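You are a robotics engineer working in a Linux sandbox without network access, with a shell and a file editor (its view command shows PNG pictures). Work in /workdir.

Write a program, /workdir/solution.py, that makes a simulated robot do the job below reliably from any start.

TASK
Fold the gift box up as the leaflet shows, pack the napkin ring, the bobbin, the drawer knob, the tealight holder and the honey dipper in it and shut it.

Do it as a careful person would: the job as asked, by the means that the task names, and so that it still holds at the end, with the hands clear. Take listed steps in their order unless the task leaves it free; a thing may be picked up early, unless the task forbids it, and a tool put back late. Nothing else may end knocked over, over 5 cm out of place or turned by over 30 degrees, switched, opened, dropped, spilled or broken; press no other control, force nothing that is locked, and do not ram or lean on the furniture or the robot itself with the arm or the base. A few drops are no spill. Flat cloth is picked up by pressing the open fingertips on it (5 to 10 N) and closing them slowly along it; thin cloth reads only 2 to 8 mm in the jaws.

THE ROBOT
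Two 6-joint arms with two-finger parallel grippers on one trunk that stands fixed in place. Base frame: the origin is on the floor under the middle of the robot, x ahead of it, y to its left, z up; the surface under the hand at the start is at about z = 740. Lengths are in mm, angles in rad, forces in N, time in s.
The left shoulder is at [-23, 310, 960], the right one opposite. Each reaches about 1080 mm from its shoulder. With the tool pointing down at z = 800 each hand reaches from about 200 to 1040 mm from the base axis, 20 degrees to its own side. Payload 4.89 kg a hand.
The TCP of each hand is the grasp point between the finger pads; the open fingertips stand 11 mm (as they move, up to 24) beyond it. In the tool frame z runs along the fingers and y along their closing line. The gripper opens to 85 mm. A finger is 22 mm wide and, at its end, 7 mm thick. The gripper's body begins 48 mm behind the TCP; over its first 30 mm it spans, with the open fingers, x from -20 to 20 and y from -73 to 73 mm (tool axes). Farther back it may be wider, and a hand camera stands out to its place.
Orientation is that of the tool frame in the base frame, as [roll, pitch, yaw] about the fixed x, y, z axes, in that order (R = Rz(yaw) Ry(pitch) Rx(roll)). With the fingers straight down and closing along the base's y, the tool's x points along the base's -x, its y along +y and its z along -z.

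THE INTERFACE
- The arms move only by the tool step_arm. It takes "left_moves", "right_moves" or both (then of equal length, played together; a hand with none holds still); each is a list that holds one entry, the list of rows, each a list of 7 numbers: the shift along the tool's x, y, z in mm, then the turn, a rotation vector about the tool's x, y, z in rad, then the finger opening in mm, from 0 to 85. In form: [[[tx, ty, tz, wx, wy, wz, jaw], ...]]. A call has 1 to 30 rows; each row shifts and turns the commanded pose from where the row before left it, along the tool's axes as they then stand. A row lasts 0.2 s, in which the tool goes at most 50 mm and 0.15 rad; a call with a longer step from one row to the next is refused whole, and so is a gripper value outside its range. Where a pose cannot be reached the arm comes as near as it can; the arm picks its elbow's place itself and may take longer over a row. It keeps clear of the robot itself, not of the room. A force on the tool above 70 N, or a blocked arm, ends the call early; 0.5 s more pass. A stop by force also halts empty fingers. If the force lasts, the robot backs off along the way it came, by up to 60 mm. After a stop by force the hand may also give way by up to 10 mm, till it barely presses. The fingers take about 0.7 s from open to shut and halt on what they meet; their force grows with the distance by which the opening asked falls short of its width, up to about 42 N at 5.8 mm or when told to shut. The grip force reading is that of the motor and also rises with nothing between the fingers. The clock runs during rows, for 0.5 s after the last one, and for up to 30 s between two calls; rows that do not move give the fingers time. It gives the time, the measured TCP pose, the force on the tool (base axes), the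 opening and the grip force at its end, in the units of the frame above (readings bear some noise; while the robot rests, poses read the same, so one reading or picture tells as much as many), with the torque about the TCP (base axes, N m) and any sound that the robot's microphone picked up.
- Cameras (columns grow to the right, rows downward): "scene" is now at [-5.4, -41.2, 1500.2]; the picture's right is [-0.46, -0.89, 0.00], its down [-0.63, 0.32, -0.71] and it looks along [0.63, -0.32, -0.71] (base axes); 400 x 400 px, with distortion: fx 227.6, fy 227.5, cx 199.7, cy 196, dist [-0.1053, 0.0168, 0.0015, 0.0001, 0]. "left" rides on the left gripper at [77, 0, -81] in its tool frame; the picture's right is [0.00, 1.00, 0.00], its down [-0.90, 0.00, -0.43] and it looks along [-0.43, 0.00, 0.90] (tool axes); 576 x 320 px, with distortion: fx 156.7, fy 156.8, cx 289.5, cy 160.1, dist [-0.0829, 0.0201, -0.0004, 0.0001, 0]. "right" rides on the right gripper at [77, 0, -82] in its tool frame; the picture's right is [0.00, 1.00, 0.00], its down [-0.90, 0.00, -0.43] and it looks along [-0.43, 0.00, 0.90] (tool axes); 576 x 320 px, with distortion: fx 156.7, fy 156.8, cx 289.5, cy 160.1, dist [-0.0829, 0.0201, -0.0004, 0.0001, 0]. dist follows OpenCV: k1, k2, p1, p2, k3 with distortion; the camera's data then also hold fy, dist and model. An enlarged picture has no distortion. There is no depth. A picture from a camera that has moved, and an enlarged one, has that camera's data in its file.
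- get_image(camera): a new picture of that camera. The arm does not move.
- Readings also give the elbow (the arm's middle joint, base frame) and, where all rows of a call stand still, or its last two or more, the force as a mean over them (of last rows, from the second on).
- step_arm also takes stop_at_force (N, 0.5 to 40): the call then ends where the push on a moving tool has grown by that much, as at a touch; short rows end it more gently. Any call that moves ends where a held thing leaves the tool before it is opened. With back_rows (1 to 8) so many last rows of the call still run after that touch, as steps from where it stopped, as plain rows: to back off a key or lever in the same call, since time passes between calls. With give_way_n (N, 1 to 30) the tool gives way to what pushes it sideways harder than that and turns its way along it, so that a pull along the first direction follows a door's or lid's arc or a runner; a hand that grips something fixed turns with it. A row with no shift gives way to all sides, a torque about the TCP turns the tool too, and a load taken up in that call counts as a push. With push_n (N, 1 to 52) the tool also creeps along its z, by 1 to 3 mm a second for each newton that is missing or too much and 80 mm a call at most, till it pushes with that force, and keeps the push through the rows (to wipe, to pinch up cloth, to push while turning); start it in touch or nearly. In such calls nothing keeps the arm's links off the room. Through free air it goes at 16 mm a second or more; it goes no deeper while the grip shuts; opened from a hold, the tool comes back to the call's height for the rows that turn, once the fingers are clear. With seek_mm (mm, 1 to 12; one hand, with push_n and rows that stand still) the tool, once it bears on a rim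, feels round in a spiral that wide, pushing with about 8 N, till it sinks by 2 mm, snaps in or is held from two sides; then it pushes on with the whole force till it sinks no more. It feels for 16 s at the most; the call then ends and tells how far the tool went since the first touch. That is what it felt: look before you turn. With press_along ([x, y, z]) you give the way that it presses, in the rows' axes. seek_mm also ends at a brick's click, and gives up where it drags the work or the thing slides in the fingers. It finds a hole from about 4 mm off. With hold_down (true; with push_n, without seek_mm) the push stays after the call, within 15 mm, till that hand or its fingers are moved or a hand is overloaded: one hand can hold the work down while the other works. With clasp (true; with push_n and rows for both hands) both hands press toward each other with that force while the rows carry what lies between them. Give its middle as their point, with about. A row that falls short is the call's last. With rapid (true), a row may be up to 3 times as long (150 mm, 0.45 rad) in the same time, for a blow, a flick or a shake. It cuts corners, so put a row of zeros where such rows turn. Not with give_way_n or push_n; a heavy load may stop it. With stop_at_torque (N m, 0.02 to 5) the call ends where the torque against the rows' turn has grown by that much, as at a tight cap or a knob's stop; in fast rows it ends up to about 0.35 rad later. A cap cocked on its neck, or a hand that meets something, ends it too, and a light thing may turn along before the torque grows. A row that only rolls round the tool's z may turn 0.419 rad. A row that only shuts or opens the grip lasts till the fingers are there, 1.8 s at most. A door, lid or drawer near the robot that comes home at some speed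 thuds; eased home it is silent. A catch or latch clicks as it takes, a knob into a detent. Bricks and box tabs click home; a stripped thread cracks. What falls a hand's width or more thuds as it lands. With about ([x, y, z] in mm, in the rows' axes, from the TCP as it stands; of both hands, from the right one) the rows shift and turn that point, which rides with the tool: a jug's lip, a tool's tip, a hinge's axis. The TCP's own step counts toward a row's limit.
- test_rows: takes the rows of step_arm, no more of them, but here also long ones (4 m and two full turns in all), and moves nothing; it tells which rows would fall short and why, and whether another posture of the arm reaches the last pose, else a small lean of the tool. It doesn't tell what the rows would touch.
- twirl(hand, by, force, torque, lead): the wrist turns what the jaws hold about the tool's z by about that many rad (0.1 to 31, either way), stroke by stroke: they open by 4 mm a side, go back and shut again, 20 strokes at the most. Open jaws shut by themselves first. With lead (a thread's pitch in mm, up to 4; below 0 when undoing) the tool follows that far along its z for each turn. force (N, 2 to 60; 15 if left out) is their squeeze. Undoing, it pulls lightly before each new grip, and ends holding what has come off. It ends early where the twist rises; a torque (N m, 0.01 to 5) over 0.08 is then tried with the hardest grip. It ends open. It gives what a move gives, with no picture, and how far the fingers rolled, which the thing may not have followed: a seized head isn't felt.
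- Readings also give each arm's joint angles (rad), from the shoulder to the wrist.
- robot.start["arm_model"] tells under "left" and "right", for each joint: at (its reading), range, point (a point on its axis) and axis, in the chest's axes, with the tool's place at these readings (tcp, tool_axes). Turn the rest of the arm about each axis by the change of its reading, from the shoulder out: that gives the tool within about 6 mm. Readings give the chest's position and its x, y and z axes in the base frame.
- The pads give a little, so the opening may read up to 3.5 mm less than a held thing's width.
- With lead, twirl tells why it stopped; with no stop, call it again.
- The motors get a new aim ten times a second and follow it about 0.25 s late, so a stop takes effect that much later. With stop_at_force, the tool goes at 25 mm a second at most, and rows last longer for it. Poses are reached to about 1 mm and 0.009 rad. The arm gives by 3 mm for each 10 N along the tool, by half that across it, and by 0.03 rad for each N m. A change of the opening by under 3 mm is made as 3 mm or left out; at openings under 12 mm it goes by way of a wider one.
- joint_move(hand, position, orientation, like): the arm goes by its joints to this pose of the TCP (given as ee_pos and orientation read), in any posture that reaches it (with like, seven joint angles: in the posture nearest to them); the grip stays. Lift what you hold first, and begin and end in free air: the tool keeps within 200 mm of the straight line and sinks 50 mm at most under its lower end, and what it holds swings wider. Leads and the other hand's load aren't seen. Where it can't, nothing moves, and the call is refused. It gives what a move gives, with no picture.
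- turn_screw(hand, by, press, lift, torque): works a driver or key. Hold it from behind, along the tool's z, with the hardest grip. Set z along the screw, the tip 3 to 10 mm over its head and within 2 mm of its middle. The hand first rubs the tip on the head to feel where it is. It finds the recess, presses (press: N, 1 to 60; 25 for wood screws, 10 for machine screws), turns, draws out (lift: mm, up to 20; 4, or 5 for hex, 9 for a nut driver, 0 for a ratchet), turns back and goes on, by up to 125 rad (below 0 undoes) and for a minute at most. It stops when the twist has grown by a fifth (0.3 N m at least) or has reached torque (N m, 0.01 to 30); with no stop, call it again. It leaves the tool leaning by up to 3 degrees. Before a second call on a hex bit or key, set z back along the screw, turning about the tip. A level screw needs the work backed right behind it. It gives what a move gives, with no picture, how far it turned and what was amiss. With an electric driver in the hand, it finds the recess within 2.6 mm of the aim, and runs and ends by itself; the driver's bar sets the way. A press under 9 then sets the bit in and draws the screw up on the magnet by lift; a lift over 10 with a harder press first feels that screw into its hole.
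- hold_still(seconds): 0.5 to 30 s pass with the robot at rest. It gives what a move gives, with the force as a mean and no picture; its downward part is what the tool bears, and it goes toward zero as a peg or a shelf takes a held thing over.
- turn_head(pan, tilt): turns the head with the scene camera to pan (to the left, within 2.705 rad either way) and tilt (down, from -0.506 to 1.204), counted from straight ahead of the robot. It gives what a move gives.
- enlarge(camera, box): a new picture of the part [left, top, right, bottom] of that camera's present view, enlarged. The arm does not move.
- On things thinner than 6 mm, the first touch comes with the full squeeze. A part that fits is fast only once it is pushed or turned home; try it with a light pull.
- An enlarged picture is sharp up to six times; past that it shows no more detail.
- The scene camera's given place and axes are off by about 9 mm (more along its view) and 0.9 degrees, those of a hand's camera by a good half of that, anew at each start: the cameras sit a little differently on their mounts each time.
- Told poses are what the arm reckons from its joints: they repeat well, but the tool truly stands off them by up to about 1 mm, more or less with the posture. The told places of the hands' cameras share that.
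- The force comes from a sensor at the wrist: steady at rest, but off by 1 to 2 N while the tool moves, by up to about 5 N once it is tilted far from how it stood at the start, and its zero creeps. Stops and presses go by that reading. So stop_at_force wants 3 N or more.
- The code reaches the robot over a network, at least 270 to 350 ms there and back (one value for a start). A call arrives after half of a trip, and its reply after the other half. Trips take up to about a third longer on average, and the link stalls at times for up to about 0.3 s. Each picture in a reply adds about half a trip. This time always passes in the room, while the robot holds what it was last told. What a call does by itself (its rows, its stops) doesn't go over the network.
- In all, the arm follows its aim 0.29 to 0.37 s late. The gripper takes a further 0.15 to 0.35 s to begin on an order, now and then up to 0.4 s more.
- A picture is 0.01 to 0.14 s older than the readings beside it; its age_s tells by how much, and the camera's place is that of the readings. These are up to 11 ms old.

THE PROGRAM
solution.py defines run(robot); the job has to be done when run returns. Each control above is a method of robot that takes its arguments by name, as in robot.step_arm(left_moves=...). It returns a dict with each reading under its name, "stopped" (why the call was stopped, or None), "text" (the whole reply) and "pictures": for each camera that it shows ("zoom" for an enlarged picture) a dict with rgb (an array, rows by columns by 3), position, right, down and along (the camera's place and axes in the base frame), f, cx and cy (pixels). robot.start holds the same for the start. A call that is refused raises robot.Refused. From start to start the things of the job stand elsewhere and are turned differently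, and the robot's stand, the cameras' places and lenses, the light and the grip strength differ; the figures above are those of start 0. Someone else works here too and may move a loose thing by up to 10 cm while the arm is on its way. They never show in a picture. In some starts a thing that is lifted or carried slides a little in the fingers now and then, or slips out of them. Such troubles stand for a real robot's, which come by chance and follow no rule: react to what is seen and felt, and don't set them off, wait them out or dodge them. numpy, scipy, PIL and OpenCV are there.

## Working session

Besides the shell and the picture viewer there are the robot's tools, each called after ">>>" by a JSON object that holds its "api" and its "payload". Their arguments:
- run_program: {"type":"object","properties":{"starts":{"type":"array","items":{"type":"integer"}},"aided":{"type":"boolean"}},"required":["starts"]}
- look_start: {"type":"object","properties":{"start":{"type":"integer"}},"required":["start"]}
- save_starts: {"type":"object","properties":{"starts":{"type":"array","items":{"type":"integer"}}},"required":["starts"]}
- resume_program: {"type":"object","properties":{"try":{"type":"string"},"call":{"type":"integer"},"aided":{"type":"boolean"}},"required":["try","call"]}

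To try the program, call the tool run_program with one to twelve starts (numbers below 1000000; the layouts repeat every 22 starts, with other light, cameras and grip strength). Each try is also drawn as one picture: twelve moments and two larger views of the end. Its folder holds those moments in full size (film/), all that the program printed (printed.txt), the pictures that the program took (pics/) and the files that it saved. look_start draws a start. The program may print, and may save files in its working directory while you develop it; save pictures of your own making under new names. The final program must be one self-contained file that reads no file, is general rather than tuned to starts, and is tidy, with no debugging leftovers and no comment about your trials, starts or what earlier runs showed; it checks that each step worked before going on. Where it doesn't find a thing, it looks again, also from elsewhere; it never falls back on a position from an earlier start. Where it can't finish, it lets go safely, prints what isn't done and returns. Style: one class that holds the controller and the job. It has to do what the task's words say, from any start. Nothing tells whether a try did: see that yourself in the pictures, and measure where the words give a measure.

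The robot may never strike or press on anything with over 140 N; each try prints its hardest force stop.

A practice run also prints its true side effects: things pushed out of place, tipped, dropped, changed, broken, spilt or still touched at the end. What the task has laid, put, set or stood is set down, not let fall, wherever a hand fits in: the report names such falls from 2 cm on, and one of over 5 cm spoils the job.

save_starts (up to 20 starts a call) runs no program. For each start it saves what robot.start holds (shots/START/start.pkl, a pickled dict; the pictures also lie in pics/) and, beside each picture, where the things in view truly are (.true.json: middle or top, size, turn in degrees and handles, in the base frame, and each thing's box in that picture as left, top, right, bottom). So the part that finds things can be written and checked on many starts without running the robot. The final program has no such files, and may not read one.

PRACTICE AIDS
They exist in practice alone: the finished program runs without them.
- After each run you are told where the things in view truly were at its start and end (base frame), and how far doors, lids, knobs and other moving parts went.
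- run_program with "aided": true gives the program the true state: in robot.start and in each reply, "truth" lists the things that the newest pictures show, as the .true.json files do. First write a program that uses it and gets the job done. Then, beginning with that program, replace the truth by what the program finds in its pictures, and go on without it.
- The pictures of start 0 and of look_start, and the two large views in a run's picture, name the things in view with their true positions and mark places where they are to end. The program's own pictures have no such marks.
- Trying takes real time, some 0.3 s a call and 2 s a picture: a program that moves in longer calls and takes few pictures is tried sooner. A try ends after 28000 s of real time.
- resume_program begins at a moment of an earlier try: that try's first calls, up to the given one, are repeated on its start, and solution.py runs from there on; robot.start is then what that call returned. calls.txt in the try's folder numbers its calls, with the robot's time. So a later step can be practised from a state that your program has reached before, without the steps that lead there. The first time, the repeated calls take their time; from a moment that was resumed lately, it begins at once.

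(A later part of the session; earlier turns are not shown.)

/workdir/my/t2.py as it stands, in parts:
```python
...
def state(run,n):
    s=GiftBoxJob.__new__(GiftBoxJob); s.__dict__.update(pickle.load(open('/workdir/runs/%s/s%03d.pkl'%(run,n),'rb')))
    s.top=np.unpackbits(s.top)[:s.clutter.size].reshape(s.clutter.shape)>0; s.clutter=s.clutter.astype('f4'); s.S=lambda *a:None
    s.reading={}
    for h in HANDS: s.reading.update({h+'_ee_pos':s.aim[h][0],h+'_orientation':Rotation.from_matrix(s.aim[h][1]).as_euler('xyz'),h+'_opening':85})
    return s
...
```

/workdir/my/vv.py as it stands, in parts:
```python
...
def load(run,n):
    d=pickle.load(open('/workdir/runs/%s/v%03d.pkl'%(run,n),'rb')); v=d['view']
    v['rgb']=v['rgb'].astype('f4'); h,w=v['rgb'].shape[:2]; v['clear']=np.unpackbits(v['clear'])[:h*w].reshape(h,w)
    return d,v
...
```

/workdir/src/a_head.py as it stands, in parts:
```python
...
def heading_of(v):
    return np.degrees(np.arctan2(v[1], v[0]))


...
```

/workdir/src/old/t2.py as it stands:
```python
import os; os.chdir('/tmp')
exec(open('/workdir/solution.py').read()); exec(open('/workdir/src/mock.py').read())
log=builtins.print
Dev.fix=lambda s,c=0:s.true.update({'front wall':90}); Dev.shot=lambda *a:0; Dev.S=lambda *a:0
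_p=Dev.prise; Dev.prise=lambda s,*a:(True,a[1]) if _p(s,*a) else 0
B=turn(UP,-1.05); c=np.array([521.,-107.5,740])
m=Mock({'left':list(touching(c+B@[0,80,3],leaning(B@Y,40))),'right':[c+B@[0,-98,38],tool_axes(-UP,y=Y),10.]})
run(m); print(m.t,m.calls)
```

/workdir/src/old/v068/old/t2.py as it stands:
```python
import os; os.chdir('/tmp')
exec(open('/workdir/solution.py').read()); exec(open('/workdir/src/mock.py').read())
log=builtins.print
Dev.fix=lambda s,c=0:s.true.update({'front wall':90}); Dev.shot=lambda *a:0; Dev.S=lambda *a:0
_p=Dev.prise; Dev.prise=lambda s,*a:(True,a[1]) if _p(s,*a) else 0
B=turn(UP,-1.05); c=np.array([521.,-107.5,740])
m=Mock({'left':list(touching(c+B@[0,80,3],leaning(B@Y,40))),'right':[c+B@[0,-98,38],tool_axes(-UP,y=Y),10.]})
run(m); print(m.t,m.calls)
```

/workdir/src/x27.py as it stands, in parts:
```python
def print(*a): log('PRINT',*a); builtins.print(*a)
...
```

```bash
cd /workdir; cat src/a_see.py; cat my/lg.sh my/sum.sh; cat my/vv.py
```

```text
AROUND = unit([p for p in itertools.product((-1, 0, 1), repeat=3) if any(p)])


def camera_pose(view, mount):
    return view["place"] + view["axes"] @ mount[:3], view["axes"] @ Rotation.from_rotvec(mount[3:]).as_matrix()


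def project(view, mount, points):
    """Columns and rows at which points show in a picture."""
    place, axes = camera_pose(view, mount)
    local = (points - place) @ axes
    return view["f"] * local[..., :2] / np.maximum(local[..., 2:], 5) + view["centre"]


def sample(image, pixels, border=0):
    pixels = np.clip(pixels, -1e4, 1e4).astype(np.float32)
    return cv2.remap(image, pixels[..., 0], pixels[..., 1], cv2.INTER_LINEAR, borderValue=border)


def shadow(view, mount, solids, scale=1):
    """The part of a picture that convex solids, given by their corners, cover."""
    place, axes = camera_pose(view, mount)
    mask = np.zeros(np.multiply(view["rgb"].shape[:2], scale), np.uint8)
    for corners in solids:
        corners = corners[(corners - place) @ axes[:, 2] > 12]
        if len(corners) > 2:
            pixels = (project(view, mount, corners) + 0.5) * scale - 0.5
            cv2.fillConvexPoly(mask, cv2.convexHull(np.round(8 * pixels).astype(np.int32)), 1, shift=3)
    return mask


def warmth(rgb):
    """How far toward the brown of card and wood each pixel's colour lies; the table and the floor are at or below 0."""
    return (rgb[..., 0] - rgb[..., 2]) / (rgb.sum(-1) + 30)


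def panel_solids(frames):
    return [np.vstack([outline_of(name, frames, z) for z in (0, CARD)]) for name in PANELS]


@functools.cache
def rim_points():
    """Points along the edges of both faces of each panel: its index, the point, and a point just further on."""
    rows = []
    for index, (*_, outline) in enumerate(PANELS.values()):
        for (a, b), z in itertools.product(zip(np.array(outline), np.roll(outline, 1, 0)), (0, CARD)):
            count = int(np.linalg.norm(b - a) / 4)
            for k in (np.arange(count) + 0.5) / max(count, 1):
                rows.append([index, *(a + k * (b - a)), z, *(a + k * (b - a) + unit(b - a)), z])
    rows = np.array(rows)
    return rows[:, 0].astype(int), rows[:, 1:4], rows[:, 4:]


def placed(frames, panels, points):
    rotations, shifts = (np.array([frames[name][k] for name in PANELS])[panels] for k in (0, 1))
    return np.einsum("nij,nj->ni", rotations, points) + shifts


def match_outline(view, mount, frames, reach):
    """Pairs points on the box's outline with the card's edge, sought up to reach pixels off.

    Returns their indices among the rim points, outward normals and edge pixels, and how many points were sought.
    """
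    panels, points, further = rim_points()
    pixels = project(view, mount, placed(frames, panels, points))
    along = project(view, mount, placed(frames, panels, further)) - pixels
    normals = unit(along[:, ::-1] * [1, -1] + 1e-9)
    cover = shadow(view, mount, panel_solids(frames), 3)

    def covered(offsets):
        return sample(cover, 3 * (pixels[:, None] + normals[:, None] * np.reshape(offsets, (-1, 1))) + 1, 1) > 0
    normals[covered([1.5])[:, 0]] *= -1
    keep = ~covered([0.6, 1.5, 3, 5]).any(1) & covered([-0.8, -1.5]).all(1) & (np.linalg.norm(along, axis=1) > 0.15)
    keep &= sample(view["clear"], pixels[:, None] + normals[:, None] * np.c_[[-3, 0, 3]]).all(1)
    index, pixels, normals = np.flatnonzero(keep), pixels[keep], normals[keep]
    if not len(index):
        return index, normals, pixels, 0
    steps = np.arange(-reach - 2, reach + 2.1, 0.5)
    lines = pixels[:, None] + normals[:, None] * steps[:, None]
    colours, clear = sample(view["rgb"], lines), sample(view["clear"], lines)
    brown, warm = colours[..., 0] - colours[..., 2], warmth(colours)
    fall = brown[:, 2:-6] - brown[:, 6:-2]
    valid = (warm[:, :-8] - warm[:, 8:] > 0.07) & (warm[:, :-8] > 0.08) & (warm[:, 8:] < 0.09) & (clear[:, :-8] & clear[:, 8:] > 0)
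    steps = steps[4:-4]
    peak = np.where(valid, fall * (1.3 - np.abs(steps) / reach), 0).argmax(1)
    near = np.abs(np.arange(len(steps)) - peak[:, None]) <= 4
    weights = np.maximum(fall - 0.5 * (fall * near).max(1, keepdims=True), 0) * near
    found = valid.any(1) & (weights.sum(1) > 0)
    offsets = (weights[found] @ steps) / weights[found].sum(1)
    return index[found], normals[found], pixels[found] + normals[found] * offsets[:, None], len(index)


CELL = 4.0
GRID = np.stack(np.meshgrid(np.arange(0, 1500, CELL), np.arange(-1100, 1100, CELL), indexing="ij"), -1)


def cell_of(points):
    """Column and row of level places on maps of the table."""
    return (np.asarray(points)[..., 1::-1] - GRID[0, 0, ::-1]) / CELL


def overhead(view, mount, height):
    """A picture laid onto the level plane at that height: its colours, and where the robot is not in the way."""
    points = np.dstack([GRID, np.full(GRID.shape[:2], height)])
    pixels = project(view, mount, points)
    colours = sample(view["rgb"], pixels)
    steep = np.linalg.norm(GRID - view["place"][:2], axis=-1) < 2.2 * (view["place"][2] - height)
    return colours, (sample(view["clear"], pixels) > 0) & (colours.sum(-1) > 110) & steep


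def footprint(folds, origin, axes, eye=None):
    """The cells of the table that the box covers, from above or as seen from eye."""
    mask = np.zeros(GRID.shape[:2], np.uint8)
    for corners in panel_solids(panel_frames(folds)):
        corners = corners @ axes.T + origin
        if eye is not None:
            corners = eye + (corners - eye) * (eye[2] - origin[2]) / np.maximum(eye[2] - corners[:, 2:], 50)
        cv2.fillConvexPoly(mask, cv2.convexHull(np.round(cell_of(corners)).astype(np.int32)), 1)
    return mask


def disc(radius):
    return cv2.getStructuringElement(cv2.MORPH_ELLIPSE, (2 * int(radius / CELL) + 1,) * 2)


def distance_from(mask):
    return CELL * cv2.distanceTransform((mask == 0).astype(np.uint8), cv2.DIST_L2, 5)


def search_box(views, mounts, folds, origin, headings):
    """Where the box, thought to be near origin, fits the pictures best: the share that agrees, origin and heading."""
    votes = []
    for view in views:
        colours, seen = overhead(view, mounts[view["camera"]], origin[2])
        votes.append(np.pad(np.clip((warmth(colours) - 0.07) * 25, -1, 1) * seen, 120))
    column, row = np.round(cell_of(origin)).astype(int)
    best = (-np.inf,)
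    for heading in headings:
        scores, total = 0, 0
        for view, vote in zip(views, votes):
            shape = np.pad(footprint(folds, origin, turn(UP, heading), view["place"]), 120)[row:row + 241, column:column + 241]
            stencil = np.where(shape, 1.0, -1.0 * (distance_from(shape) < 40)).astype(np.float32)
            scores, total = scores + cv2.matchTemplate(vote, stencil, cv2.TM_CCORR), total + np.abs(stencil).sum()
        best = max(best, (scores.max() / total, heading, *np.unravel_index(scores.argmax(), scores.shape)))
    return best[0], np.r_[GRID[best[2:]], origin[2]], best[1]


def bare_table(maps, near):
    """For each map how much each cell looks like the table's top, from 0 to 1, its colour taken around near."""
    looks = []
    for colours, seen in maps:
        weight = cv2.GaussianBlur(seen.astype(np.float32), (0, 0), 1.2)
        tint = cv2.GaussianBlur(warmth(colours) * seen, (0, 0), 1.2) / np.maximum(weight, 0.01)
        around = tint[near & seen & (tint < 0.06)]
        if len(around) > 300:
            looks.append(np.where(weight > 0.9, np.clip(1 - (tint - np.percentile(around, 30)) / 0.04, 0, 1), np.nan))
    return np.array(looks)


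def strongest_edge(looks, skip, headings):
    """The straight line along which the table most clearly begins: its inward normal and offset."""
    slopes = np.stack(np.gradient(looks, axis=(1, 2)), -1)
    slopes = np.nansum(slopes, 0) / np.maximum(np.isfinite(slopes).sum(0), 1)
    strong = (np.linalg.norm(slopes, axis=-1) > 0.06) & ~skip
    best = (0,)
    for heading in headings:
        normal = np.array([cos(heading), sin(heading)])
        votes = np.bincount(np.round(GRID[strong] @ normal / 2 + 1000).astype(int), slopes[strong] @ normal)
        votes = np.convolve(votes, [1, 2, 3, 4, 3, 2, 1], "same")
        best = max(best, (votes.max(), heading, 2.0 * (votes.argmax() - 1000)))
    return np.array([cos(best[1]), sin(best[1]), 0]), best[2]


def smoothed(values, weights, sigma):
    weights = weights.astype(np.float32)
    return cv2.GaussianBlur(values * weights, (0, 0), sigma) / np.maximum(cv2.GaussianBlur(weights, (0, 0), sigma), 1e-4)


def outlined(view, floor):
    """The pixels within sharp outlines on the box's floor, where the walls' shade makes colour a poor guide."""
    slope = np.hypot(*np.gradient(cv2.GaussianBlur(np.log(view["rgb"] + 15), (0, 0), 1), axis=(0, 1))).max(-1)
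    edges = cv2.morphologyEx((slope > 0.04) * floor, cv2.MORPH_CLOSE, np.ones((3, 3)))
    filled = cv2.drawContours(0 * edges, cv2.findContours(edges, cv2.RETR_EXTERNAL, cv2.CHAIN_APPROX_NONE)[0], -1, 1, -1)
    return cv2.erode(filled, np.ones((5, 5))) > 0


def wood_in(view, mount, frames):
    """The pixels of a picture that show wood rather than the table or the card, and those where wood could show."""
    tint, light, solids = warmth(view["rgb"]), view["rgb"].sum(-1), panel_solids(frames)
    card, raised = shadow(view, mount, solids), [solid for solid in solids if np.ptp(solid[:, 2]) > 15]
    clear = (view["clear"] > 0) & (cv2.dilate(shadow(view, mount, raised), np.ones((7, 7))) == 0)
    inner = (cv2.erode(card, np.ones((7, 7))) > 0) & clear & (light > 110)
    bare = cv2.dilate(card, np.ones((7, 7))) == 0
    wood = tint > np.percentile(tint[(view["clear"] > 0) & (light > 110)], 10) + 0.09
    if raised:
        floor = shadow(view, mount, [solids[0].mean(0) + 0.91 * (solids[0] - solids[0].mean(0))]) * clear
        wood = wood & bare | outlined(view, floor)
    elif inner.sum() > 200:
        plain = inner & (np.abs(tint - np.median(tint[inner])) < 0.025)
        for _ in range(2):
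            usual = smoothed(light, plain, 14)
            plain &= light < 1.12 * usual
        wood &= bare | (tint > np.median(tint[inner]) + 0.04) | (light > 1.17 * usual) | (light < 0.45 * usual)
    return wood.astype(np.uint8), clear.astype(np.uint8)


def wooden_things(views, mounts, frames, height, area, known):
    """What shows as wood at that height in an area of the table, apart from known capsules: place, size and colour of each."""
    corner, size = GRID[area].min(0) - 40, np.ptp(GRID[area], axis=0) + 80
    grid = corner + np.stack(np.meshgrid(np.arange(0, size[0], 1.5), np.arange(0, size[1], 1.5), indexing="ij"), -1)
    points = np.dstack([grid, np.full(grid.shape[:2], height)])
    votes, seen, colours = 0, 0, 0
    for view in views:
        mount = mounts[view["camera"]]
        pixels, sight = project(view, mount, points), points - view["place"]
        wood, clear = wood_in(view, mount, frames)
        weight = sample(clear, pixels) * unit(sight)[..., 2] ** 2 / np.linalg.norm(sight, axis=-1)
        wood = cv2.morphologyEx(wood, cv2.MORPH_CLOSE, np.ones((3, 3)))
        votes, seen = votes + weight * sample(wood.astype(np.float32), pixels), seen + weight
        colours = colours + weight[..., None] * sample(view["rgb"], pixels)
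    mask, allowed = (votes > 0.6 * seen).astype(np.uint8), sample(area.astype(np.uint8), cell_of(grid))
    for ends, radius in known:
        cv2.line(mask, *np.round((ends[:, :2] - corner) / 1.5).astype(int)[:, ::-1].tolist(), 0, int(2 * (radius + 5) / 1.5))
    cut = cv2.dilate((seen == 0).astype(np.uint8), np.ones((5, 5)))
    mask = cv2.morphologyEx(mask, cv2.MORPH_OPEN, cv2.getStructuringElement(cv2.MORPH_ELLIPSE, (3, 3)))
    patches = []
    for contour in cv2.findContours(mask, cv2.RETR_EXTERNAL, cv2.CHAIN_APPROX_NONE)[0]:
        rows, columns = contour[:, 0, 1], contour[:, 0, 0]
        centre, sides, angle = cv2.minAreaRect(grid[rows, columns].astype(np.float32))
        if 24 < max(sides) < 150 and 12 < min(sides) < 75 and allowed[rows, columns].mean() > 0.8 and cut[rows, columns].mean() < 0.1:
            inside = cv2.drawContours(np.zeros_like(mask), [contour], -1, 1, -1) > 0
            patches.append({"centre": np.r_[centre, height], "length": max(sides) + 1.5, "width": min(sides) + 1.5,
                            "heading": angle + 90 * (sides[1] > sides[0]), "colour": np.median(colours[inside] / seen[inside, None], 0)})
    return patches


def unlikeness(name, patch):
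    """How much a patch differs from a thing in size and colour; under 1 is a good likeness."""
    length, width, light, tint = THINGS[name]
    return np.linalg.norm([(patch["length"] - length - 7) / 16, (patch["width"] - width - 2) / 12,
                           np.log(patch["colour"].sum() / light) / 0.5, (warmth(patch["colour"]) - tint) / 0.12])


def capsule_of(name, centre, heading):
    """The ends and radius of a capsule around a thing, in the frame of its centre."""
    length, width = THINGS[name][:2]
    return centre + np.outer([-0.5, 0.5], (length - width) * level(heading)), width / 2
#!/bin/bash
# lg.sh run from [to]: short log
sed -n "/^== $2/,/^== ${3:-NEVER}/p" /workdir/runs/$1/log.txt | sed -E 's/stops so far: [0-9]+, the hardest at [0-9]+ N//; s/ \(the readings are from.*//; s/ \[[0-9. ]+\] d\[/ d[/; s/  +/ /g; s/\[ /[/g' | grep -vE '^ *[~^]*$|^ ! [0-9.]+ *$' | grep -vE "${X:-NEVER}" | cut -c1-${W:-170}
#!/bin/bash
# sum.sh runprefix: digest of each try
for d in /workdir/runs/$1*; do echo "## $(basename $d)"; grep -E '^== |PRINT|WRONG|NOT YET|Traceback|Error|passed its|heard|^final|^stopped|FAILED|left the tool' $d/log.txt | sed -E 's/stops so far: [0-9]+, the hardest at [0-9]+ N//; s/ \(the readings are from.*//; s/; the commanded.*//; s/  +/ /g; s/^== ([a-z ]+) #([0-9]+) t=.*/=\1#\2/' | python3 -c "
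import sys
last=None
for l in sys.stdin:
    l=l.rstrip()
    if l.startswith('='): last=l; continue
    if 'click, click' in l or 'fit [' in l and 'FAILED' in l and '$F'=='' : continue
    print((last or '   ')+' '+l[:${W:-170}]); last=None
"; done
import sys,pickle,numpy as np,cv2
G={}
exec(''.join(open('/workdir/src/'+f).read() for f in ('a_head.py','a_see.py','b_motion.py','c_eyes.py')),G)
globals().update(G)
def load(run,n):
    d=pickle.load(open('/workdir/runs/%s/v%03d.pkl'%(run,n),'rb')); v=d['view']
    v['rgb']=v['rgb'].astype('f4'); h,w=v['rgb'].shape[:2]; v['clear']=np.unpackbits(v['clear'])[:h*w].reshape(h,w)
    return d,v
def job(d,true=False):
    s=GiftBoxJob.__new__(GiftBoxJob)
    for k in ('origin','axes','folds','mounts','things'): setattr(s,k,d[k].copy())
    s.S=lambda *a:None
    if true:
        s.folds.update(d['true'])
        if true>1: s.origin=np.r_[d['tp'][0][:2],s.origin[2]]; s.axes=turn(UP,d['tp'][1])
    return s
def draw(v,s,lines=True,reach=6,mask=True):
    im=v['rgb'].copy()
    if mask: im[v['clear']==0]*=0.6
    im=np.ascontiguousarray(im.clip(0,255).astype('u1')[...,::-1]); m=s.mounts[v['camera']]; F=s.frames()
    if lines:
        k,n,e,c=match_outline(v,m,F,reach); pn,pt,_=rim_points(); px=project(v,m,placed(F,pn[k],pt[k]))
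        for name in PANELS: cv2.polylines(im,[np.round(project(v,m,outline_of(name,F))).clip(-3000,3000).astype('i4')],True,(255,160,0),1)
        for a,b in zip(px,e): cv2.circle(im,tuple(np.round(b).astype(int)),1,(0,255,0) if np.linalg.norm(a-b)<1.5 else (0,0,255),-1)
    return im
def mont(ims,cols=2,out='/workdir/my/a.png',scale=1):
    h=max(i.shape[0] for i in ims); w=max(i.shape[1] for i in ims)
    ims=[cv2.copyMakeBorder(i,0,h-i.shape[0],0,w-i.shape[1],0) for i in ims]; ims+=[ims[0]*0]*(-len(ims)%cols)
    im=np.vstack([np.hstack(ims[i:i+cols]) for i in range(0,len(ims),cols)])
    cv2.imwrite(out,cv2.resize(im,None,fx=scale,fy=scale,interpolation=cv2.INTER_AREA))
if __name__=='__main__':
    ims=[]; mode=sys.argv[1]; run=None
    for a in sys.argv[2:]:
        if '_' in a: run=a; continue
        d,v=load(run,int(a)); im=draw(v,job(d,mode.count('t')),'r' not in mode); cv2.putText(im,'%s %s'%(a,v['camera']),(4,14),0,.5,(0,255,255)); ims.append(im)
    mont(ims,2 if len(ims)<5 else 3,scale=1 if len(ims)<5 else .8)
```

```bash
cd /workdir; for s in 0 10 8 4 12 1; do echo "### $s"; W=200 X='fit \[' my/lg.sh 078_start$s "shut" | head -${N:-22}; done
```

```text
### 0
== shut #281 t=732 cpu=46
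shut ('left', (90, 0), 0, 22.287347239287072) #285 737.0 d[0.4 0.2] -0.1 
over #293 755.5 L [1.5 77.6 66.6] F [0 -2 3] j80 R [0.7 -158.3 127.9] F [0 -1 0] j0 d[0.4 -4.1] 0.2 LBE=90 lid=67 BW=90 RBE=90
tucked #294 758.8 L [1.6 78.3 66. ] F [0 0 1] j80 R [0.4 -98.5 101.6] F [0 -4 2] j0 d[0.2 3.8] 0.3 lid=73 BW=88 flap=109
in #295 761.2 L [2.4 75.1 55.1] F [1 2 6] j81 R [0.1 -102.7 78.7] F [0 -4 1] j0 d[-0.1 2.5] 0.2 lid=78 BW=90 flap=114
left #296 764.1 L [2.1 74.4 54.7] F [1 -2 4] j81 R [-0.4 -74.9 131.2] F [0 -1 0] j0 d[-0.3 0.4] 0.2 flap=92
home #297 766.5 L [2.1 75. 55.1] F [1 -2 2] j80 R [-0.2 -74.1 111.9] F [0 -1 3] j0 d[-0.2 0.2] 0.2 lid=80 BW=89
over #299 770.6 L [2.2 78.5 68.6] F [0 -2 1] j80 R [-0.1 -158.4 127.3] F [0 0 1] j0 d[-0.1 -0. ] 0.2 lid=70 flap=67
tucked #300 773.9 L [2.1 78.8 68.3] F [0 0 0] j80 R [0. -96.2 100. ] F [1 -3 1] j0 d[-0.5 1.8] 0.0 lid=74 BW=85 flap=110
in #301 776.3 L [3.5 75.7 57.4] F [0 1 7] j81 R [-0.1 -100.1 77.1] F [0 -2 1] j0 d[-0.4 1.3] -0.1 lid=79 BW=88 flap=113
 ! 778.2 stopped in row 6 (left hand): the held thing left the tool; the commanded pose is now the measured one
left #303 780.2 L [2.7 74.9 55.2] F [1 -2 2] j80 R [-0.2 -73.8 131.2] F [0 -1 0] j0 d[-0.6 0.8] 0.0 BW=90 flap=67
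home #304 783.5 L [2.7 75.2 54.9] F [1 -2 1] j80 R [0.3 -74.3 78.3] F [1 1 11] j0 d[-0.6 0.8] 0.1 lid=90 flap=0
up #305 785.7 L [2.4 75.3 115. ] F [0 -3 1] j80 R [-0.2 -74.4 135.7] F [-1 -1 0] j0 d[-0.5 -0. ] -0.1 lid=76 BW=86 flap=26
 WRONG {'lid': (3, 50.9)}
NOT YET #307 788.4 L [-116.5 -0.3 191.7] F [3 -2 -1] j85 d[1. 25.2] -1.8 LBE=86 lid=51
== shut #307 t=788 cpu=47
shut ('left', (90, 0), 0, 18.279516740498167) #313 801.0 d[0.3 0.2] 0.2 BW=50 RBE=86
over #322 822.1 L [-0.6 77.4 65.4] F [1 -2 2] j80 R [-0.4 -158.9 127.9] F [0 -1 1] j0 d[-1. -70.1] -0.4 LBE=89 lid=60 BW=64 flap=28 RBE=89
tucked #323 825.4 L [-0.6 77.4 65.5] F [1 -2 2] j80 R [-0.6 -98. 101.5] F [-1 -1 1] j0 d[-1. -70.] -0.4 flap=39
in #324 827.8 L [-0.6 74.9 53.5] F [1 -1 6] j81 R [-0.2 -102.4 80.6] F [-1 -1 8] j0 d[-0.9 -70.4] -0.5 LBE=92 RBE=92
left #325 830.7 L [-0.4 75. 53.3] F [1 0 5] j81 R [-0.6 -75.1 131.3] F [0 -2 0] j0 d[-0.6 -71.4] -0.6 LBE=90 RBE=90
### 10
== shut #328 t=901 cpu=48
shut ('left', (90, 0), 7, 15.118043411761924) #332 906.4 d[-1.3 -1.1] 0.2 
over #341 930.7 L [-0.9 78.3 64.7] F [-1 -2 3] j80 R [-0.3 -159.4 129.1] F [-1 -2 0] j0 d[-1.3 -5.3] 0.4 BW=90 LBE=90 RBE=90 lid=69
tucked #342 933.9 L [-1. 79.1 64.3] F [-2 3 1] j81 R [-4.2 -98.7 101.8] F [0 -6 1] j0 d[-4.2 4.3] -0.7 BW=87 lid=76 flap=108
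in #343 936.4 L [-0.2 76.7 54.1] F [-3 4 10] j81 R [-6.3 -102.9 77.9] F [0 -5 0] j0 d[-4.9 2.4] -1.5 lid=84
 ! 938.5 stopped in row 5 (left hand): the held thing left the tool; the commanded pose is now the measured one
left #346 942.0 L [0.2 75.3 51.7] F [-2 -2 1] j79 R [-2.4 -74.1 131.2] F [-1 -2 0] j0 d[-4.9 -0.7] -1.4 lid=86 flap=90
home #347 945.5 L [0.2 75.3 51.5] F [-2 -2 1] j79 R [-2.6 -74.4 75.7] F [-1 -2 1] j0 d[-4.8 -0.7] -1.4 lid=93 flap=86
up #348 947.7 L [0.3 75. 111.6] F [-1 -3 0] j79 R [-2.6 -74.3 134.8] F [-1 -2 0] j0 d[-4.8 -1.8] -1.3 
PRINT The box is folded, packed and shut.
== end #352 t=958 cpu=49
final #353 957.9 d[-4.6 -0.3] -0.1 BW=88 LBE=89 LS=89 RBE=89 RS=89 lid=93 FW=89 LW=97 LFE=90 RW=97 WT=90 IW=89 RFE=90 flap=86
### 8
== shut #412 t=1036 cpu=48
shut ('left', (90, 0), 5, 20.860285692612024) #416 1040.6 d[1.9 1.2] -0.0 
over #424 1061.2 L [0.5 78.1 64.6] F [1 0 0] j80 R [-0.6 -157. 127.5] F [-2 0 -1] j0 d[1.8 -3.5] 0.1 LBE=90 BW=90 lid=68 RBE=90
tucked #425 1064.8 L [0.1 79.3 63.6] F [1 4 -2] j81 R [-0.4 -96.9 101.5] F [-2 -3 1] j0 d[1.9 4.5] 0.1 BW=87 lid=74 flap=109
in #426 1067.1 L [0.7 76.7 53. ] F [1 6 5] j82 R [-0.9 -100.9 77.4] F [-2 -2 -1] j0 d[1.7 3.2] -0.0 lid=82 flap=111
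 ! 1069.1 stopped in row 5 (left hand): the held thing left the tool; the commanded pose is now the measured one
left #429 1072.3 L [0.6 75.5 52.3] F [1 0 0] j80 R [0.3 -74.5 131.2] F [-1 0 0] j0 d[1.6 0.1] 0.0 lid=84 flap=90
home #430 1075.8 L [0.6 75.4 52.1] F [1 0 -1] j80 R [0.3 -73.8 75.9] F [-2 1 1] j0 d[1.6 0.2] -0.0 lid=93 flap=87
up #431 1077.9 L [-0.2 76. 112.4] F [1 0 -1] j80 R [-0.2 -74.4 135.8] F [-2 1 -1] j0 d[1.6 -0.7] -0.1 
PRINT The box is folded, packed and shut.
== end #435 t=1087 cpu=49
final #436 1087.4 d[3.1 1.4] 0.1 LBE=89 LS=90 LW=96 BW=87 LFE=90 lid=93 FW=89 RBE=89 WT=87 RS=90 RW=97 IW=92 RFE=90 flap=87
### 4
== shut #303 t=806 cpu=55
shut ('left', (90, 0), 0, 22.283673273599916) #307 810.3 d[-1.2 -0.5] 0.0 
over #315 830.5 L [0. 78.1 64.8] F [1 0 1] j80 R [-0.2 -158.3 127.2] F [1 0 0] j0 d[-1.1 -5.2] -0.2 LBE=90 BW=90 lid=68 RBE=90
tucked #316 833.8 L [-0. 79.4 63.8] F [0 3 -1] j81 R [-0.1 -98.4 100.8] F [0 -4 1] j0 d[-1.3 4.4] 0.1 BW=87 lid=76 flap=108
in #317 836.3 L [0.4 76. 53.2] F [1 5 6] j82 R [-0.4 -103.3 77.5] F [1 -3 2] j0 d[-1.3 3.4] 0.1 lid=81
 ! 838.5 stopped in row 5 (left hand): the held thing left the tool; the commanded pose is now the measured one
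left #320 841.8 L [0. 74.7 52.4] F [0 0 1] j80 R [-0.4 -73.7 130.7] F [1 0 1] j0 d[-1.8 -0.1] -0.2 lid=84 flap=91
home #321 845.2 L [0. 74.6 52. ] F [0 1 0] j80 R [0.1 -74.3 75.2] F [1 0 2] j0 d[-1.8 -0.1] -0.2 lid=93 flap=86
up #322 847.5 L [0. 74.6 111.9] F [1 0 -1] j80 R [-0.3 -74.2 135. ] F [1 0 0] j0 d[-1.6 -1.3] -0.0 
PRINT The box is folded, packed and shut.
== end #326 t=857 cpu=56
final #327 856.9 d[0.2 1.1] 0.2 LBE=89 LW=98 BW=88 lid=94 LS=90 RBE=89 RW=97 flap=86 RS=90 FW=89 LFE=90 WT=95 IW=84 RFE=90
### 12
== shut #299 t=791 cpu=41
shut ('left', (90, 0), 5, 17.51740057949146) #303 795.8 d[-0.5 0.7] 0.0 
over #311 816.4 L [-0.3 78.7 64. ] F [0 2 2] j80 R [0.1 -158.7 126.2] F [0 0 -1] j0 d[-0.2 -4.9] -0.0 BW=90 lid=68 LBE=90 RBE=90
tucked #312 819.8 L [-0.3 79.9 63.2] F [1 6 0] j81 R [0.3 -98.9 99.7] F [0 -4 1] j0 d[0.2 4.7] -0.0 BW=87 lid=76 flap=106
in #313 822.1 L [0. 76.3 52.2] F [0 8 9] j82 R [0.1 -102.9 76.1] F [1 -4 0] j0 d[0.1 2.5] -0.1 lid=84 flap=108
left #314 825.1 L [-0.2 75.1 50.4] F [0 2 4] j81 R [-0.3 -74.7 129.8] F [0 -1 0] j0 d[-0.1 0.2] -0.1 lid=86 flap=90
 ! 827.7 stopped in row 10 (left hand): the held thing left the tool; the commanded pose is now the measured one
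home #316 829.2 L [-0.3 75. 49.7] F [0 2 2] j80 R [-0.1 -74.3 75.1] F [0 0 0] j0 d[0. 0.2] -0.1 lid=93 flap=87
up #317 831.4 L [-0.3 75. 109.7] F [1 2 1] j80 R [0. -74.4 135.9] F [0 0 -1] j0 d[0. -1.3] -0.1 
PRINT The box is folded, packed and shut.
== end #321 t=841 cpu=42
final #322 841.2 d[-1.8 1.3] -0.0 BW=88 lid=93 LBE=89 LW=97 RBE=90 RW=97 flap=87 LS=90 RS=89 FW=89 WT=87 IW=92 LFE=90 RFE=90
### 1
== shut #378 t=949 cpu=43
shut ('left', (90, 0), 9, 11.258436862112797) #382 953.7 d[-2.6 -2.6] -0.1 
over #391 977.1 L [-0.2 79.2 64.7] F [0 0 2] j81 R [-5.5 -162.3 125.8] F [-2 2 -3] j0 d[-2.7 -5.4] -0.1 BW=90 RBE=90 lid=69
tucked #392 980.5 L [-0.3 80. 64.1] F [0 4 0] j81 R [-7.6 -99.1 99.2] F [-2 -2 -1] j0 d[-4.1 4.5] -1.0 BW=86 lid=77 flap=105
in #393 982.8 L [0.1 77.1 53.5] F [0 6 8] j82 R [-11. -103.5 75.1] F [-1 -2 0] j0 d[-6. 2.7] -2.0 lid=84 flap=108
 ! 985.0 stopped in row 4 (left hand): the held thing left the tool; the commanded pose is now the measured one
left #395 987.3 L [-0.1 75.8 52.6] F [0 0 2] j80 R [-8.6 -74.1 130.1] F [-2 1 -2] j0 d[-6.1 -0.3] -2.0 flap=90
home #396 990.6 L [-0.1 75.8 52.2] F [0 0 2] j79 R [-9.1 -74.7 74.4] F [-3 2 -2] j0 d[-6.3 -0.3] -2.0 BW=88 lid=93 flap=86
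up #397 992.8 L [-0.7 76.1 112.5] F [0 0 0] j79 R [-9.8 -74.5 134.6] F [-3 2 -3] j0 d[-6.4 -1.7] -2.0 
PRINT The box is folded, packed and shut.
== end #401 t=1003 cpu=44
final #402 1002.9 d[-3.7 -1.7] 0.4 BW=88 RBE=89 lid=93 RW=97 LBE=89 RS=89 LW=98 LS=90 flap=86 FW=89 WT=92 IW=88 LFE=90 RFE=90
```

```bash
cd /workdir; ls runs | tail -30; ls runs/078_start0 | head -50; cat my/t2.py | head -40
```

```text
073_start13
073_start14
073_start17
073_start18
073_start20
073_start21
073_start3
073_start6
073_start7
073_start8
074_start1
074_start10
074_start12
074_start2
074_start4
074_start8
075_start1
076_start1
077_start0
077_start10
077_start12
077_start3
077_start4
077_start8
078_start0
078_start1
078_start10
078_start12
078_start4
078_start8
calls.txt
film
film.png
log.txt
pics
printed.txt
s000.pkl
s022.pkl
s060.pkl
s072.pkl
s083.pkl
s094.pkl
s105.pkl
s116.pkl
s145.pkl
s159.pkl
s182.pkl
s199.pkl
s213.pkl
s226.pkl
s237.pkl
s248.pkl
s259.pkl
s270.pkl
s281.pkl
s307.pkl
s346.pkl
s378.pkl
s399.pkl
s419.pkl
solution.py
v001.pkl
v002.pkl
v003.pkl
v005.pkl
v007.pkl
v009.pkl
v011.pkl
v013.pkl
v015.pkl
v016.pkl
v018.pkl
v020.pkl
v022.pkl
v024.pkl
v025.pkl
v031.pkl
v033.pkl
v034.pkl
v039.pkl
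import sys,pickle,numpy as np,cv2
G={}
exec(''.join(open('/workdir/src/'+f).read() for f in ('a_head.py','a_see.py','b_motion.py','c_eyes.py','c_fold.py','d_move.py')),G)
globals().update(G)
np.set_printoptions(precision=1,suppress=True,linewidth=200)
def state(run,n):
    s=GiftBoxJob.__new__(GiftBoxJob); s.__dict__.update(pickle.load(open('/workdir/runs/%s/s%03d.pkl'%(run,n),'rb')))
    s.top=np.unpackbits(s.top)[:s.clutter.size].reshape(s.clutter.shape)>0; s.clutter=s.clutter.astype('f4'); s.S=lambda *a:None
    s.reading={}
    for h in HANDS: s.reading.update({h+'_ee_pos':s.aim[h][0],h+'_orientation':Rotation.from_matrix(s.aim[h][1]).as_euler('xyz'),h+'_opening':85})
    return s
def chart(s,zone=None,out='/workdir/my/a.png'):
    im=np.dstack([s.top*90]*3).astype('u1'); im[s.clutter<0]=(0,0,120)
    if zone is not None: im[zone>0]=(60,110,60)
    im[footprint(s.folds,s.origin,s.axes)>0]=(80,140,190); im=cv2.resize(im,None,fx=2,fy=2)
    for n,p in s.things.items():
        e,r=capsule_of(n,*p); a,b=np.round(2*cell_of(e)).astype(int).tolist(); cv2.line(im,a,b,(255,255,255),int(r)); cv2.putText(im,n[:3],a,0,.5,(0,255,255))
    cv2.imwrite(out,im[:,100:900])
if __name__=='__main__':
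    s=state('068_start3',18); s.things=pickle.load(open('/workdir/runs/068_start3/v040.pkl','rb'))['things']
    moves=s.blank_moves(); places=[(s.origin,s.axes)]+[p for m in moves for p in m[2]]; zone=np.max([footprint({},*p) for p in places],0)
    chart(s,zone); print(s.things)
    def carry(name,places):
        P=places(); print(name,len(P),[(s.origin+s.axes@p[0])[:2] for p in P[::6]]); print(s.plan_carry(name,P))
    s.carry=carry; w=s.workable
    def wk(h,ways,o=None):
        r=w(h,ways,o); print(h,len(ways),len(r)); return r
    s.workable=wk; s.clear_zone(zone)
```

```bash
cd /workdir; W=230 my/lg.sh 078_start1 "right side" "left side" | head -40; echo; grep -n -B3 -A3 'no room' runs/078_start1/log.txt | cut -c1-220
```

```text
== right side #22 t=39 cpu=7
moves [('swing', (360, -12.0)), ('swing', (286, -12.0)), ('drag', array([113.2, 21.4, 0. ])), ('swing', (286, -20.760534912188007))] #22 38.9 L [3.4 -274.3 256.8] F [1 0 0] j85 d[-1.5 -0.2] 0.0 
refind tealight holder 3.1 [0.2816418780393705] #24 43.0 L [-181.4 -242.1 98.1] F [1 0 1] j79 d[-1.5 -0.2] 0.0 
lifted #27 49.9 L [-181.6 -242.1 109.2] F [0 0 -1] j55 d[-1.5 -0.2] 0.0 
down #30 57.7 L [-256. -317.4 26.6] F [0 0 1] j55 d[-1.6 -0.2] 0.1 
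set tealight holder [-1.1 2.1 0. ] #32 61.2 L [-256.5 -317. 102.3] F [1 0 -1] j85 d[-1.6 -0.2] 0.1 
refind bobbin 5.0 [0.739598763035856] #34 64.0 L [-361.1 -173.6 106.7] F [1 1 -1] j57 d[-1.6 -0.2] 0.1 
refind bobbin 2.1 [0.6767878393330575] #36 66.4 L [-364.7 -171. 107.1] F [0 0 -1] j57 d[-1.6 -0.2] 0.1 
 ! 72.0 stopped in row 1 (left hand): the force on the tool passed its limit at 70 N
PRINT Trying again: a hand ran into something.
 ! 73.4 stopped in row 2 (left hand): the held thing left the tool; the commanded pose is now the measured one
 fit [46] ok [(308, 321)] d[-2.7 -0.5] -0.0 RS -1(-0)+-1.3 |
 fit [46] ok [(308, 321)] d[-2.7 -0.5] -0.0 RS -1(-0)+-1.3 |
== right side #46 t=85 cpu=8
moves [('swing', (360, -12.0)), ('swing', (286, -12.0)), ('drag', array([113.5, 20.3, 0. ])), ('swing', (286, -20.791119797569422))] #46 84.6 L [43.9 -12.3 217.6] F [0 0 0] j85 d[-2.7 -0.5] -0.0 
refind bobbin 7.4 [0.820386897161312] #48 88.4 L [-368. -164.9 106.9] F [1 0 1] j57 d[-2.8 -0.5] 0.0 
refind bobbin 1.0 [0.5558104243218963] #50 90.8 L [-364. -170.9 106.9] F [0 0 0] j57 d[-2.8 -0.5] 0.0 
lifted #53 97.9 L [-363.8 -171.3 111.4] F [0 0 0] j32 d[-2.8 -0.5] 0.0 
down #56 105.7 L [-436.2 -295.1 29.1] F [0 0 1] j32 d[-3. -0.5] 0.2 
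set bobbin [2. 0.5 -0. ] #58 109.7 L [-436.4 -294.6 108.7] F [1 0 0] j85 d[-2.9 -0.4] 0.2 
refind napkin ring 3.8 [0.5390117413797071] #60 112.4 L [-147.8 -317.1 103.3] F [0 -1 0] j68 d[-2.7 -0.5] 0.0 
lifted #63 119.6 L [-147.5 -317.1 110. ] F [0 0 0] j44 d[-2.7 -0.5] 0.0 
down #66 127.2 L [-172.5 -341.6 27.9] F [1 0 2] j44 d[-2.7 -0.5] 0.0 
set napkin ring [2.7 -2.6 -0. ] #68 130.9 L [-172.9 -341.1 107. ] F [1 0 0] j85 d[-2.8 -0.5] 0.0 
 fit [70, 71] ok [(147, 160), (28, 34)] d[-3.6 -1.2] -0.1 |
 fit [76] ok [(449, 468)] d[-2.4 -1.4] -0.2 |
moves [('swing', (286, -12.0)), ('drag', array([117.1, 15. , 0. ])), ('swing', (286, -20.774590191822597))] #76 148.3 d[-2.4 -1.4] -0.2 
 fit [78, 79] ok [(129, 142), (94, 100)] d[-3.9 -1. ] -0.2 |
 fit [84] ok [(447, 465)] d[-2.1 -1.8] -0.0 |
moves [('drag', array([119.7, 13.3, 0. ])), ('swing', (286, -21.140956879591386))] #84 165.4 d[-2.1 -1.8] -0.0 
 fit [86, 87] ok [(174, 188), (149, 157)] d[-3.4 -1.1] -0.0 |
 fit [93] ok [(457, 473)] d[-2.2 -1.7] 0.0 |
moves [('swing', (286, -23.575010244719635)), ('drag', array([9.7, 9.7, 0. ]))] #93 182.6 d[-2.2 -1.7] 0.0 
 fit [95, 96] ok [(129, 139), (184, 192)] d[-3.7 -1.2] -0.1 |
 fit [102] ok [(441, 466)] d[-1.5 -2. ] -0.2 |
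moves [('drag', array([8.8, 8.8, 0. ]))] #102 202.5 d[-1.5 -2. ] -0.2 
 fit [104, 105] ok [(229, 276), (170, 215)] d[-2.5 -2.2] -0.2 |
 fit [111] ok [(442, 465)] d[-1.6 -2. ] -0.1 |
moves [] #111 217.2 d[-1.6 -2. ] -0.1 
plan left 3 spot [-50. -25.] az 160 tilt 45 room 24 cpu 0.8

122-   fit [229] ok [(358, 361)] [1.5 1.5 0.2] d[-2.6 -2.7] -0.2 FW 89(89)+-1.0 | LS 81(90)
123-   fit [229] ok [(358, 361)] [1.5 1.5 0.2] d[-2.6 -2.7] -0.2 FW 89(89)+-1.0 | LS 81(90)
124-== back wall  #229 t=578 cpu=23
125:PRINT Trying again: the two hands find no room to work together.
126-   fit [232] ok [(430, 438)] [1.5 1.5 0.2] d[-2.9 -2. ] -0.3 BW 0(-0)+-0.3 | LS 81(90)
127-   fit [232] ok [(428, 436)] [1.5 1.5 0.2] d[-2.9 -2. ] -0.3 BW 0(-0)+-0.3 | LS 81(90)
128-== back wall  #232 t=582 cpu=23
129:PRINT Trying again: the two hands find no room to work together.
130-   fit [235] ok [(430, 439)] [1.5 1.5 0.2] d[-3.1 -2. ] -0.3 BW 0(-0)+-0.3 | LS 81(90)
131-   fit [235] ok [(430, 439)] [1.5 1.5 0.2] d[-3.1 -2. ] -0.3 BW 0(-0)+-0.3 | LS 81(90)
132-moves [('drag', array([-15.6, -15.6,   0. ]))] #235 586.3 L [ 47.2 102.  217.9] F [0 1 1] j85 d[-3.1 -2. ] -0.3  tab [7.5 0.5]
```

```bash
cd /workdir; W=260 my/lg.sh 078_start10 "left lid wing" "back wall" | head -24; echo; W=230 my/lg.sh 078_start8 "lid flap" "left lid" | head -24
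```

```text
== left lid wing #226 t=635 cpu=27
plan left 0 spot [20. 185.] az 240 tilt 35 room 24 cpu 2.0
 fit [228, 229] ok [(354, 356), (137, 227)] d[-1.7 -0.9] -0.2 | LBE 89(82)
held #231 652.2 L [-170.8 249.4 176.7] F [0 0 0] j0 hold31 d[-1.6 14. ] 0.1 tilt25 
 ! 654.8 left hand out of reach, approached as far as the arm can: row 3 (row 3: the arm would meet the robot's body; short by 18.0 mm and 0.0 rad)
PRINT Trying again: a hand could not reach its place.
 fit [238] ok [(475, 484)] d[-1.3 -0. ] 0.1 LW 21(22)+-4.0 BW 25(26)+-1.9 lid 1(2)+-2.3 | LBE 89(82)
 fit [238] ok [(477, 486)] d[-1.3 -0. ] 0.1 LW 21(22)+-4.1 BW 25(26)+-1.9 lid 1(2)+-2.3 | LBE 89(82)
== left lid wing #238 t=670 cpu=30
plan right 30 spot [20. 265.] az 340 tilt 25 room 24 cpu 2.0
 fit [240, 241] ok [(226, 253), (150, 153)] d[-1.2 -0.3] -0.1 | LBE 89(82)
held #244 689.4 hold39 R [-170. 283.8 192. ] F [-1 -2 -1] j0 d[-1.4 14.1] 0.2 tilt25 
top #246 698.1 hold46 R [-69.7 281.8 30.6] F [-3 0 3] j0 d[-1.3 13.9] 0.1 tilt25 LW=172
back #248 703.7 hold46 R [-130.2 285. 113.1] F [-1 -2 0] j0 d[-1.3 13.9] 0.1 tilt25 LW=98
 fit [252] ok [(447, 451)] d[-1.4 -0.1] 0.2 LW 98(98)+-0.8 BW 23(24)+-2.6 lid 1(0)+-3.1 | LBE 89(82)
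 fit [252] ok [(450, 455)] d[-1.4 -0.1] 0.2 LW 98(98)+-0.7 BW 23(24)+-2.6 lid 1(0)+-3.1 | LBE 89(82)
== back wall #252 t=714 cpu=33

== lid flap #196 t=526 cpu=25
plan left 1 spot [-20. 185.] az 260 tilt 35 room 24 cpu 1.0
 fit [198, 199] ok [(112, 115), (137, 246)] d[0.4 1.8] -0.0 | LBE 93(86)
held #201 541.5 L [-0.2 401. 237.2] F [0 0 0] j0 hold31 d[1.4 13. ] -0.1 tilt26 
floor -0.8 #203 547.1 L [-0.6 400.9 29.7] F [0 0 1] j0 hold46 d[1.6 13.1] -0.1 tilt26 
push #205 550.5 L [-0.7 376.4 35.4] F [0 0 0] j0 hold46 d[1.6 13.1] -0.1 tilt26 
t45 #206 552.6 L [-0.5 365.6 63.5] F [0 0 0] j0 hold46 d[1.6 13.1] -0.1 tilt26 
rest #207 554.3 L [-0.6 382.2 37.7] F [0 -1 0] j0 hold46 d[1.6 13.1] -0.1 tilt26 
push #209 557.8 L [-0.5 360.7 35.9] F [-1 0 0] j0 hold46 d[1.6 13.1] -0.1 tilt26 
t45 #210 560.0 L [-1.1 349.6 63. ] F [0 0 0] j0 hold46 d[1.6 13.1] -0.1 tilt26 
rest #211 561.7 L [-1.4 366.3 37.5] F [0 0 1] j0 hold46 d[1.6 13.1] -0.1 tilt26 
push #213 565.1 L [-0.7 345.6 35.7] F [0 1 0] j0 hold46 d[1.6 13.1] -0.1 tilt26 
t45 #214 567.2 L [-0.6 333.8 62.8] F [0 0 0] j0 hold46 d[1.6 13. ] -0.1 tilt26 
rest #215 569.1 L [-1.4 350.9 37.4] F [-1 0 1] j0 hold46 d[1.6 13. ] -0.1 tilt26 
push #217 572.5 L [-0.5 330.4 35.8] F [0 0 0] j0 hold46 d[1.6 13. ] -0.1 tilt26 
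t45 #218 574.7 L [-0.7 319.5 63.7] F [0 0 0] j0 hold46 d[1.6 13. ] -0.1 tilt26 
rest #219 576.4 L [-0.7 336.3 37.8] F [0 0 0] j0 hold46 d[1.6 13. ] -0.1 tilt26 
PRINT Trying again: a panel could not be lifted off the table.
 fit [224] ok [(521, 524)] d[1.5 1.7] -0.1 BW 28(28)+-1.8 lid -0(-1)+-2.3 flap 2(0)+-4.4 | LBE 93(86)
 fit [224] ok [(517, 520)] d[1.5 1.7] -0.1 BW 28(28)+-1.9 lid -0(-1)+-2.3 flap 2(0)+-4.4 | LBE 93(86)
== lid flap #224 t=589 cpu=27
plan left 1 spot [-20. 185.] az 200 tilt 35 room 24 cpu 1.2
 fit [226, 227] ok [(112, 114), (150, 191)] d[0.2 1.7] -0.1 | LBE 93(86)
held #229 604.8 L [-0.9 400.6 237.8] F [0 0 0] j0 hold31 d[1.4 13.1] -0.2 tilt26 
```

```bash
cd /workdir; sed -n '33,46p' runs/078_start1/calls.txt | cut -c1-420; echo; sed -n '200,206p' runs/078_start8/calls.txt | cut -c1-700; ls runs/078_start1/pics | head -30 | tr '\n' ' '
```

```text
33 64.0 s step_arm
34 64.3 s enlarge
35 66.4 s step_arm
36 66.7 s enlarge
37 68.2 s step_arm
38 70.5 s step_arm
39 72.0 s step_arm
40 73.4 s step_arm
41 74.6 s step_arm
42 77.4 s step_arm
43 79.3 s step_arm
44 80.8 s step_arm
45 84.6 s step_arm
46 84.9 s enlarge

200 539.7 s step_arm
201 541.5 s step_arm
202 543.9 s step_arm
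203 547.1 s step_arm
204 549.0 s step_arm
205 550.5 s step_arm
206 552.6 s step_arm
000_left.json 000_left.png 000_right.json 000_right.png 000_scene.json 000_scene.png 001_zoom.json 001_zoom.png 002_zoom.json 002_zoom.png 003_zoom.json 003_zoom.png 006_zoom.json 006_zoom.png 008_zoom.json 008_zoom.png 011_zoom.json 011_zoom.png 014_zoom.json 014_zoom.png 016_zoom.json 016_zoom.png 019_zoom.json 019_zoom.png 020_zoom.json 020_zoom.png 023_zoom.json 023_zoom.png 025_zoom.json 025_zoom.png 
```

```bash
cd /workdir/my; python3 vv.py r 078_start1 34 36 48 50; python3 - <<'E'
from t2 import *
s=state('078_start1',22)
print(s.origin,heading_of(s.axes[:,0]),s.edge)
for n,p in s.things.items(): print(n,p)
for k in (34,36,48,50):
    d=pickle.load(open('/workdir/runs/078_start1/v%03d.pkl'%k,'rb')); v=d['view']; print(k,v['place'],v['axes'][:,2],d['things']['bobbin'][0],d['truth']['bobbin']['centre'],d['truth']['bobbin'].get('size'))
E
```

```text
[644.4 526.9 738.2] 89.76053491218799 (array([0.7, 0.7, 0. ]), np.float64(622.0))
honey dipper (array([894. , 145.1, 751.2]), 70.40772247314453)
tealight holder (array([885.9, 344.4, 751.2]), 135.0)
napkin ring (array([965.1, 379.8, 751.2]), 123.69006729125977)
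bobbin (array([813.7, 164.6, 751.2]), 105.94539546966553)
drawer knob (array([1051.9,  192. ,  751.2]), 15.945395469665527)
34 [910.1 182.4 903.9] [-0.6 -0.1 -0.8] [813.7 164.6 751.2] [815.0, 161.0, 752.0] [33.0, 33.0, 25.0]
36 [907.3 179.  904. ] [-0.6 -0.1 -0.8] [810.5 160.8 751.2] [815.0, 161.0, 752.0] [33.0, 33.0, 25.0]
48 [745.8  88.  903.9] [ 0.4  0.5 -0.8] [810.1 162.8 751.2] [814.0, 161.0, 752.0] [33.0, 33.0, 25.0]
50 [751.7  91.8 903.7] [ 0.4  0.5 -0.8] [816.3 166.8 751.2] [814.0, 161.0, 752.0] [33.0, 33.0, 25.0]
```

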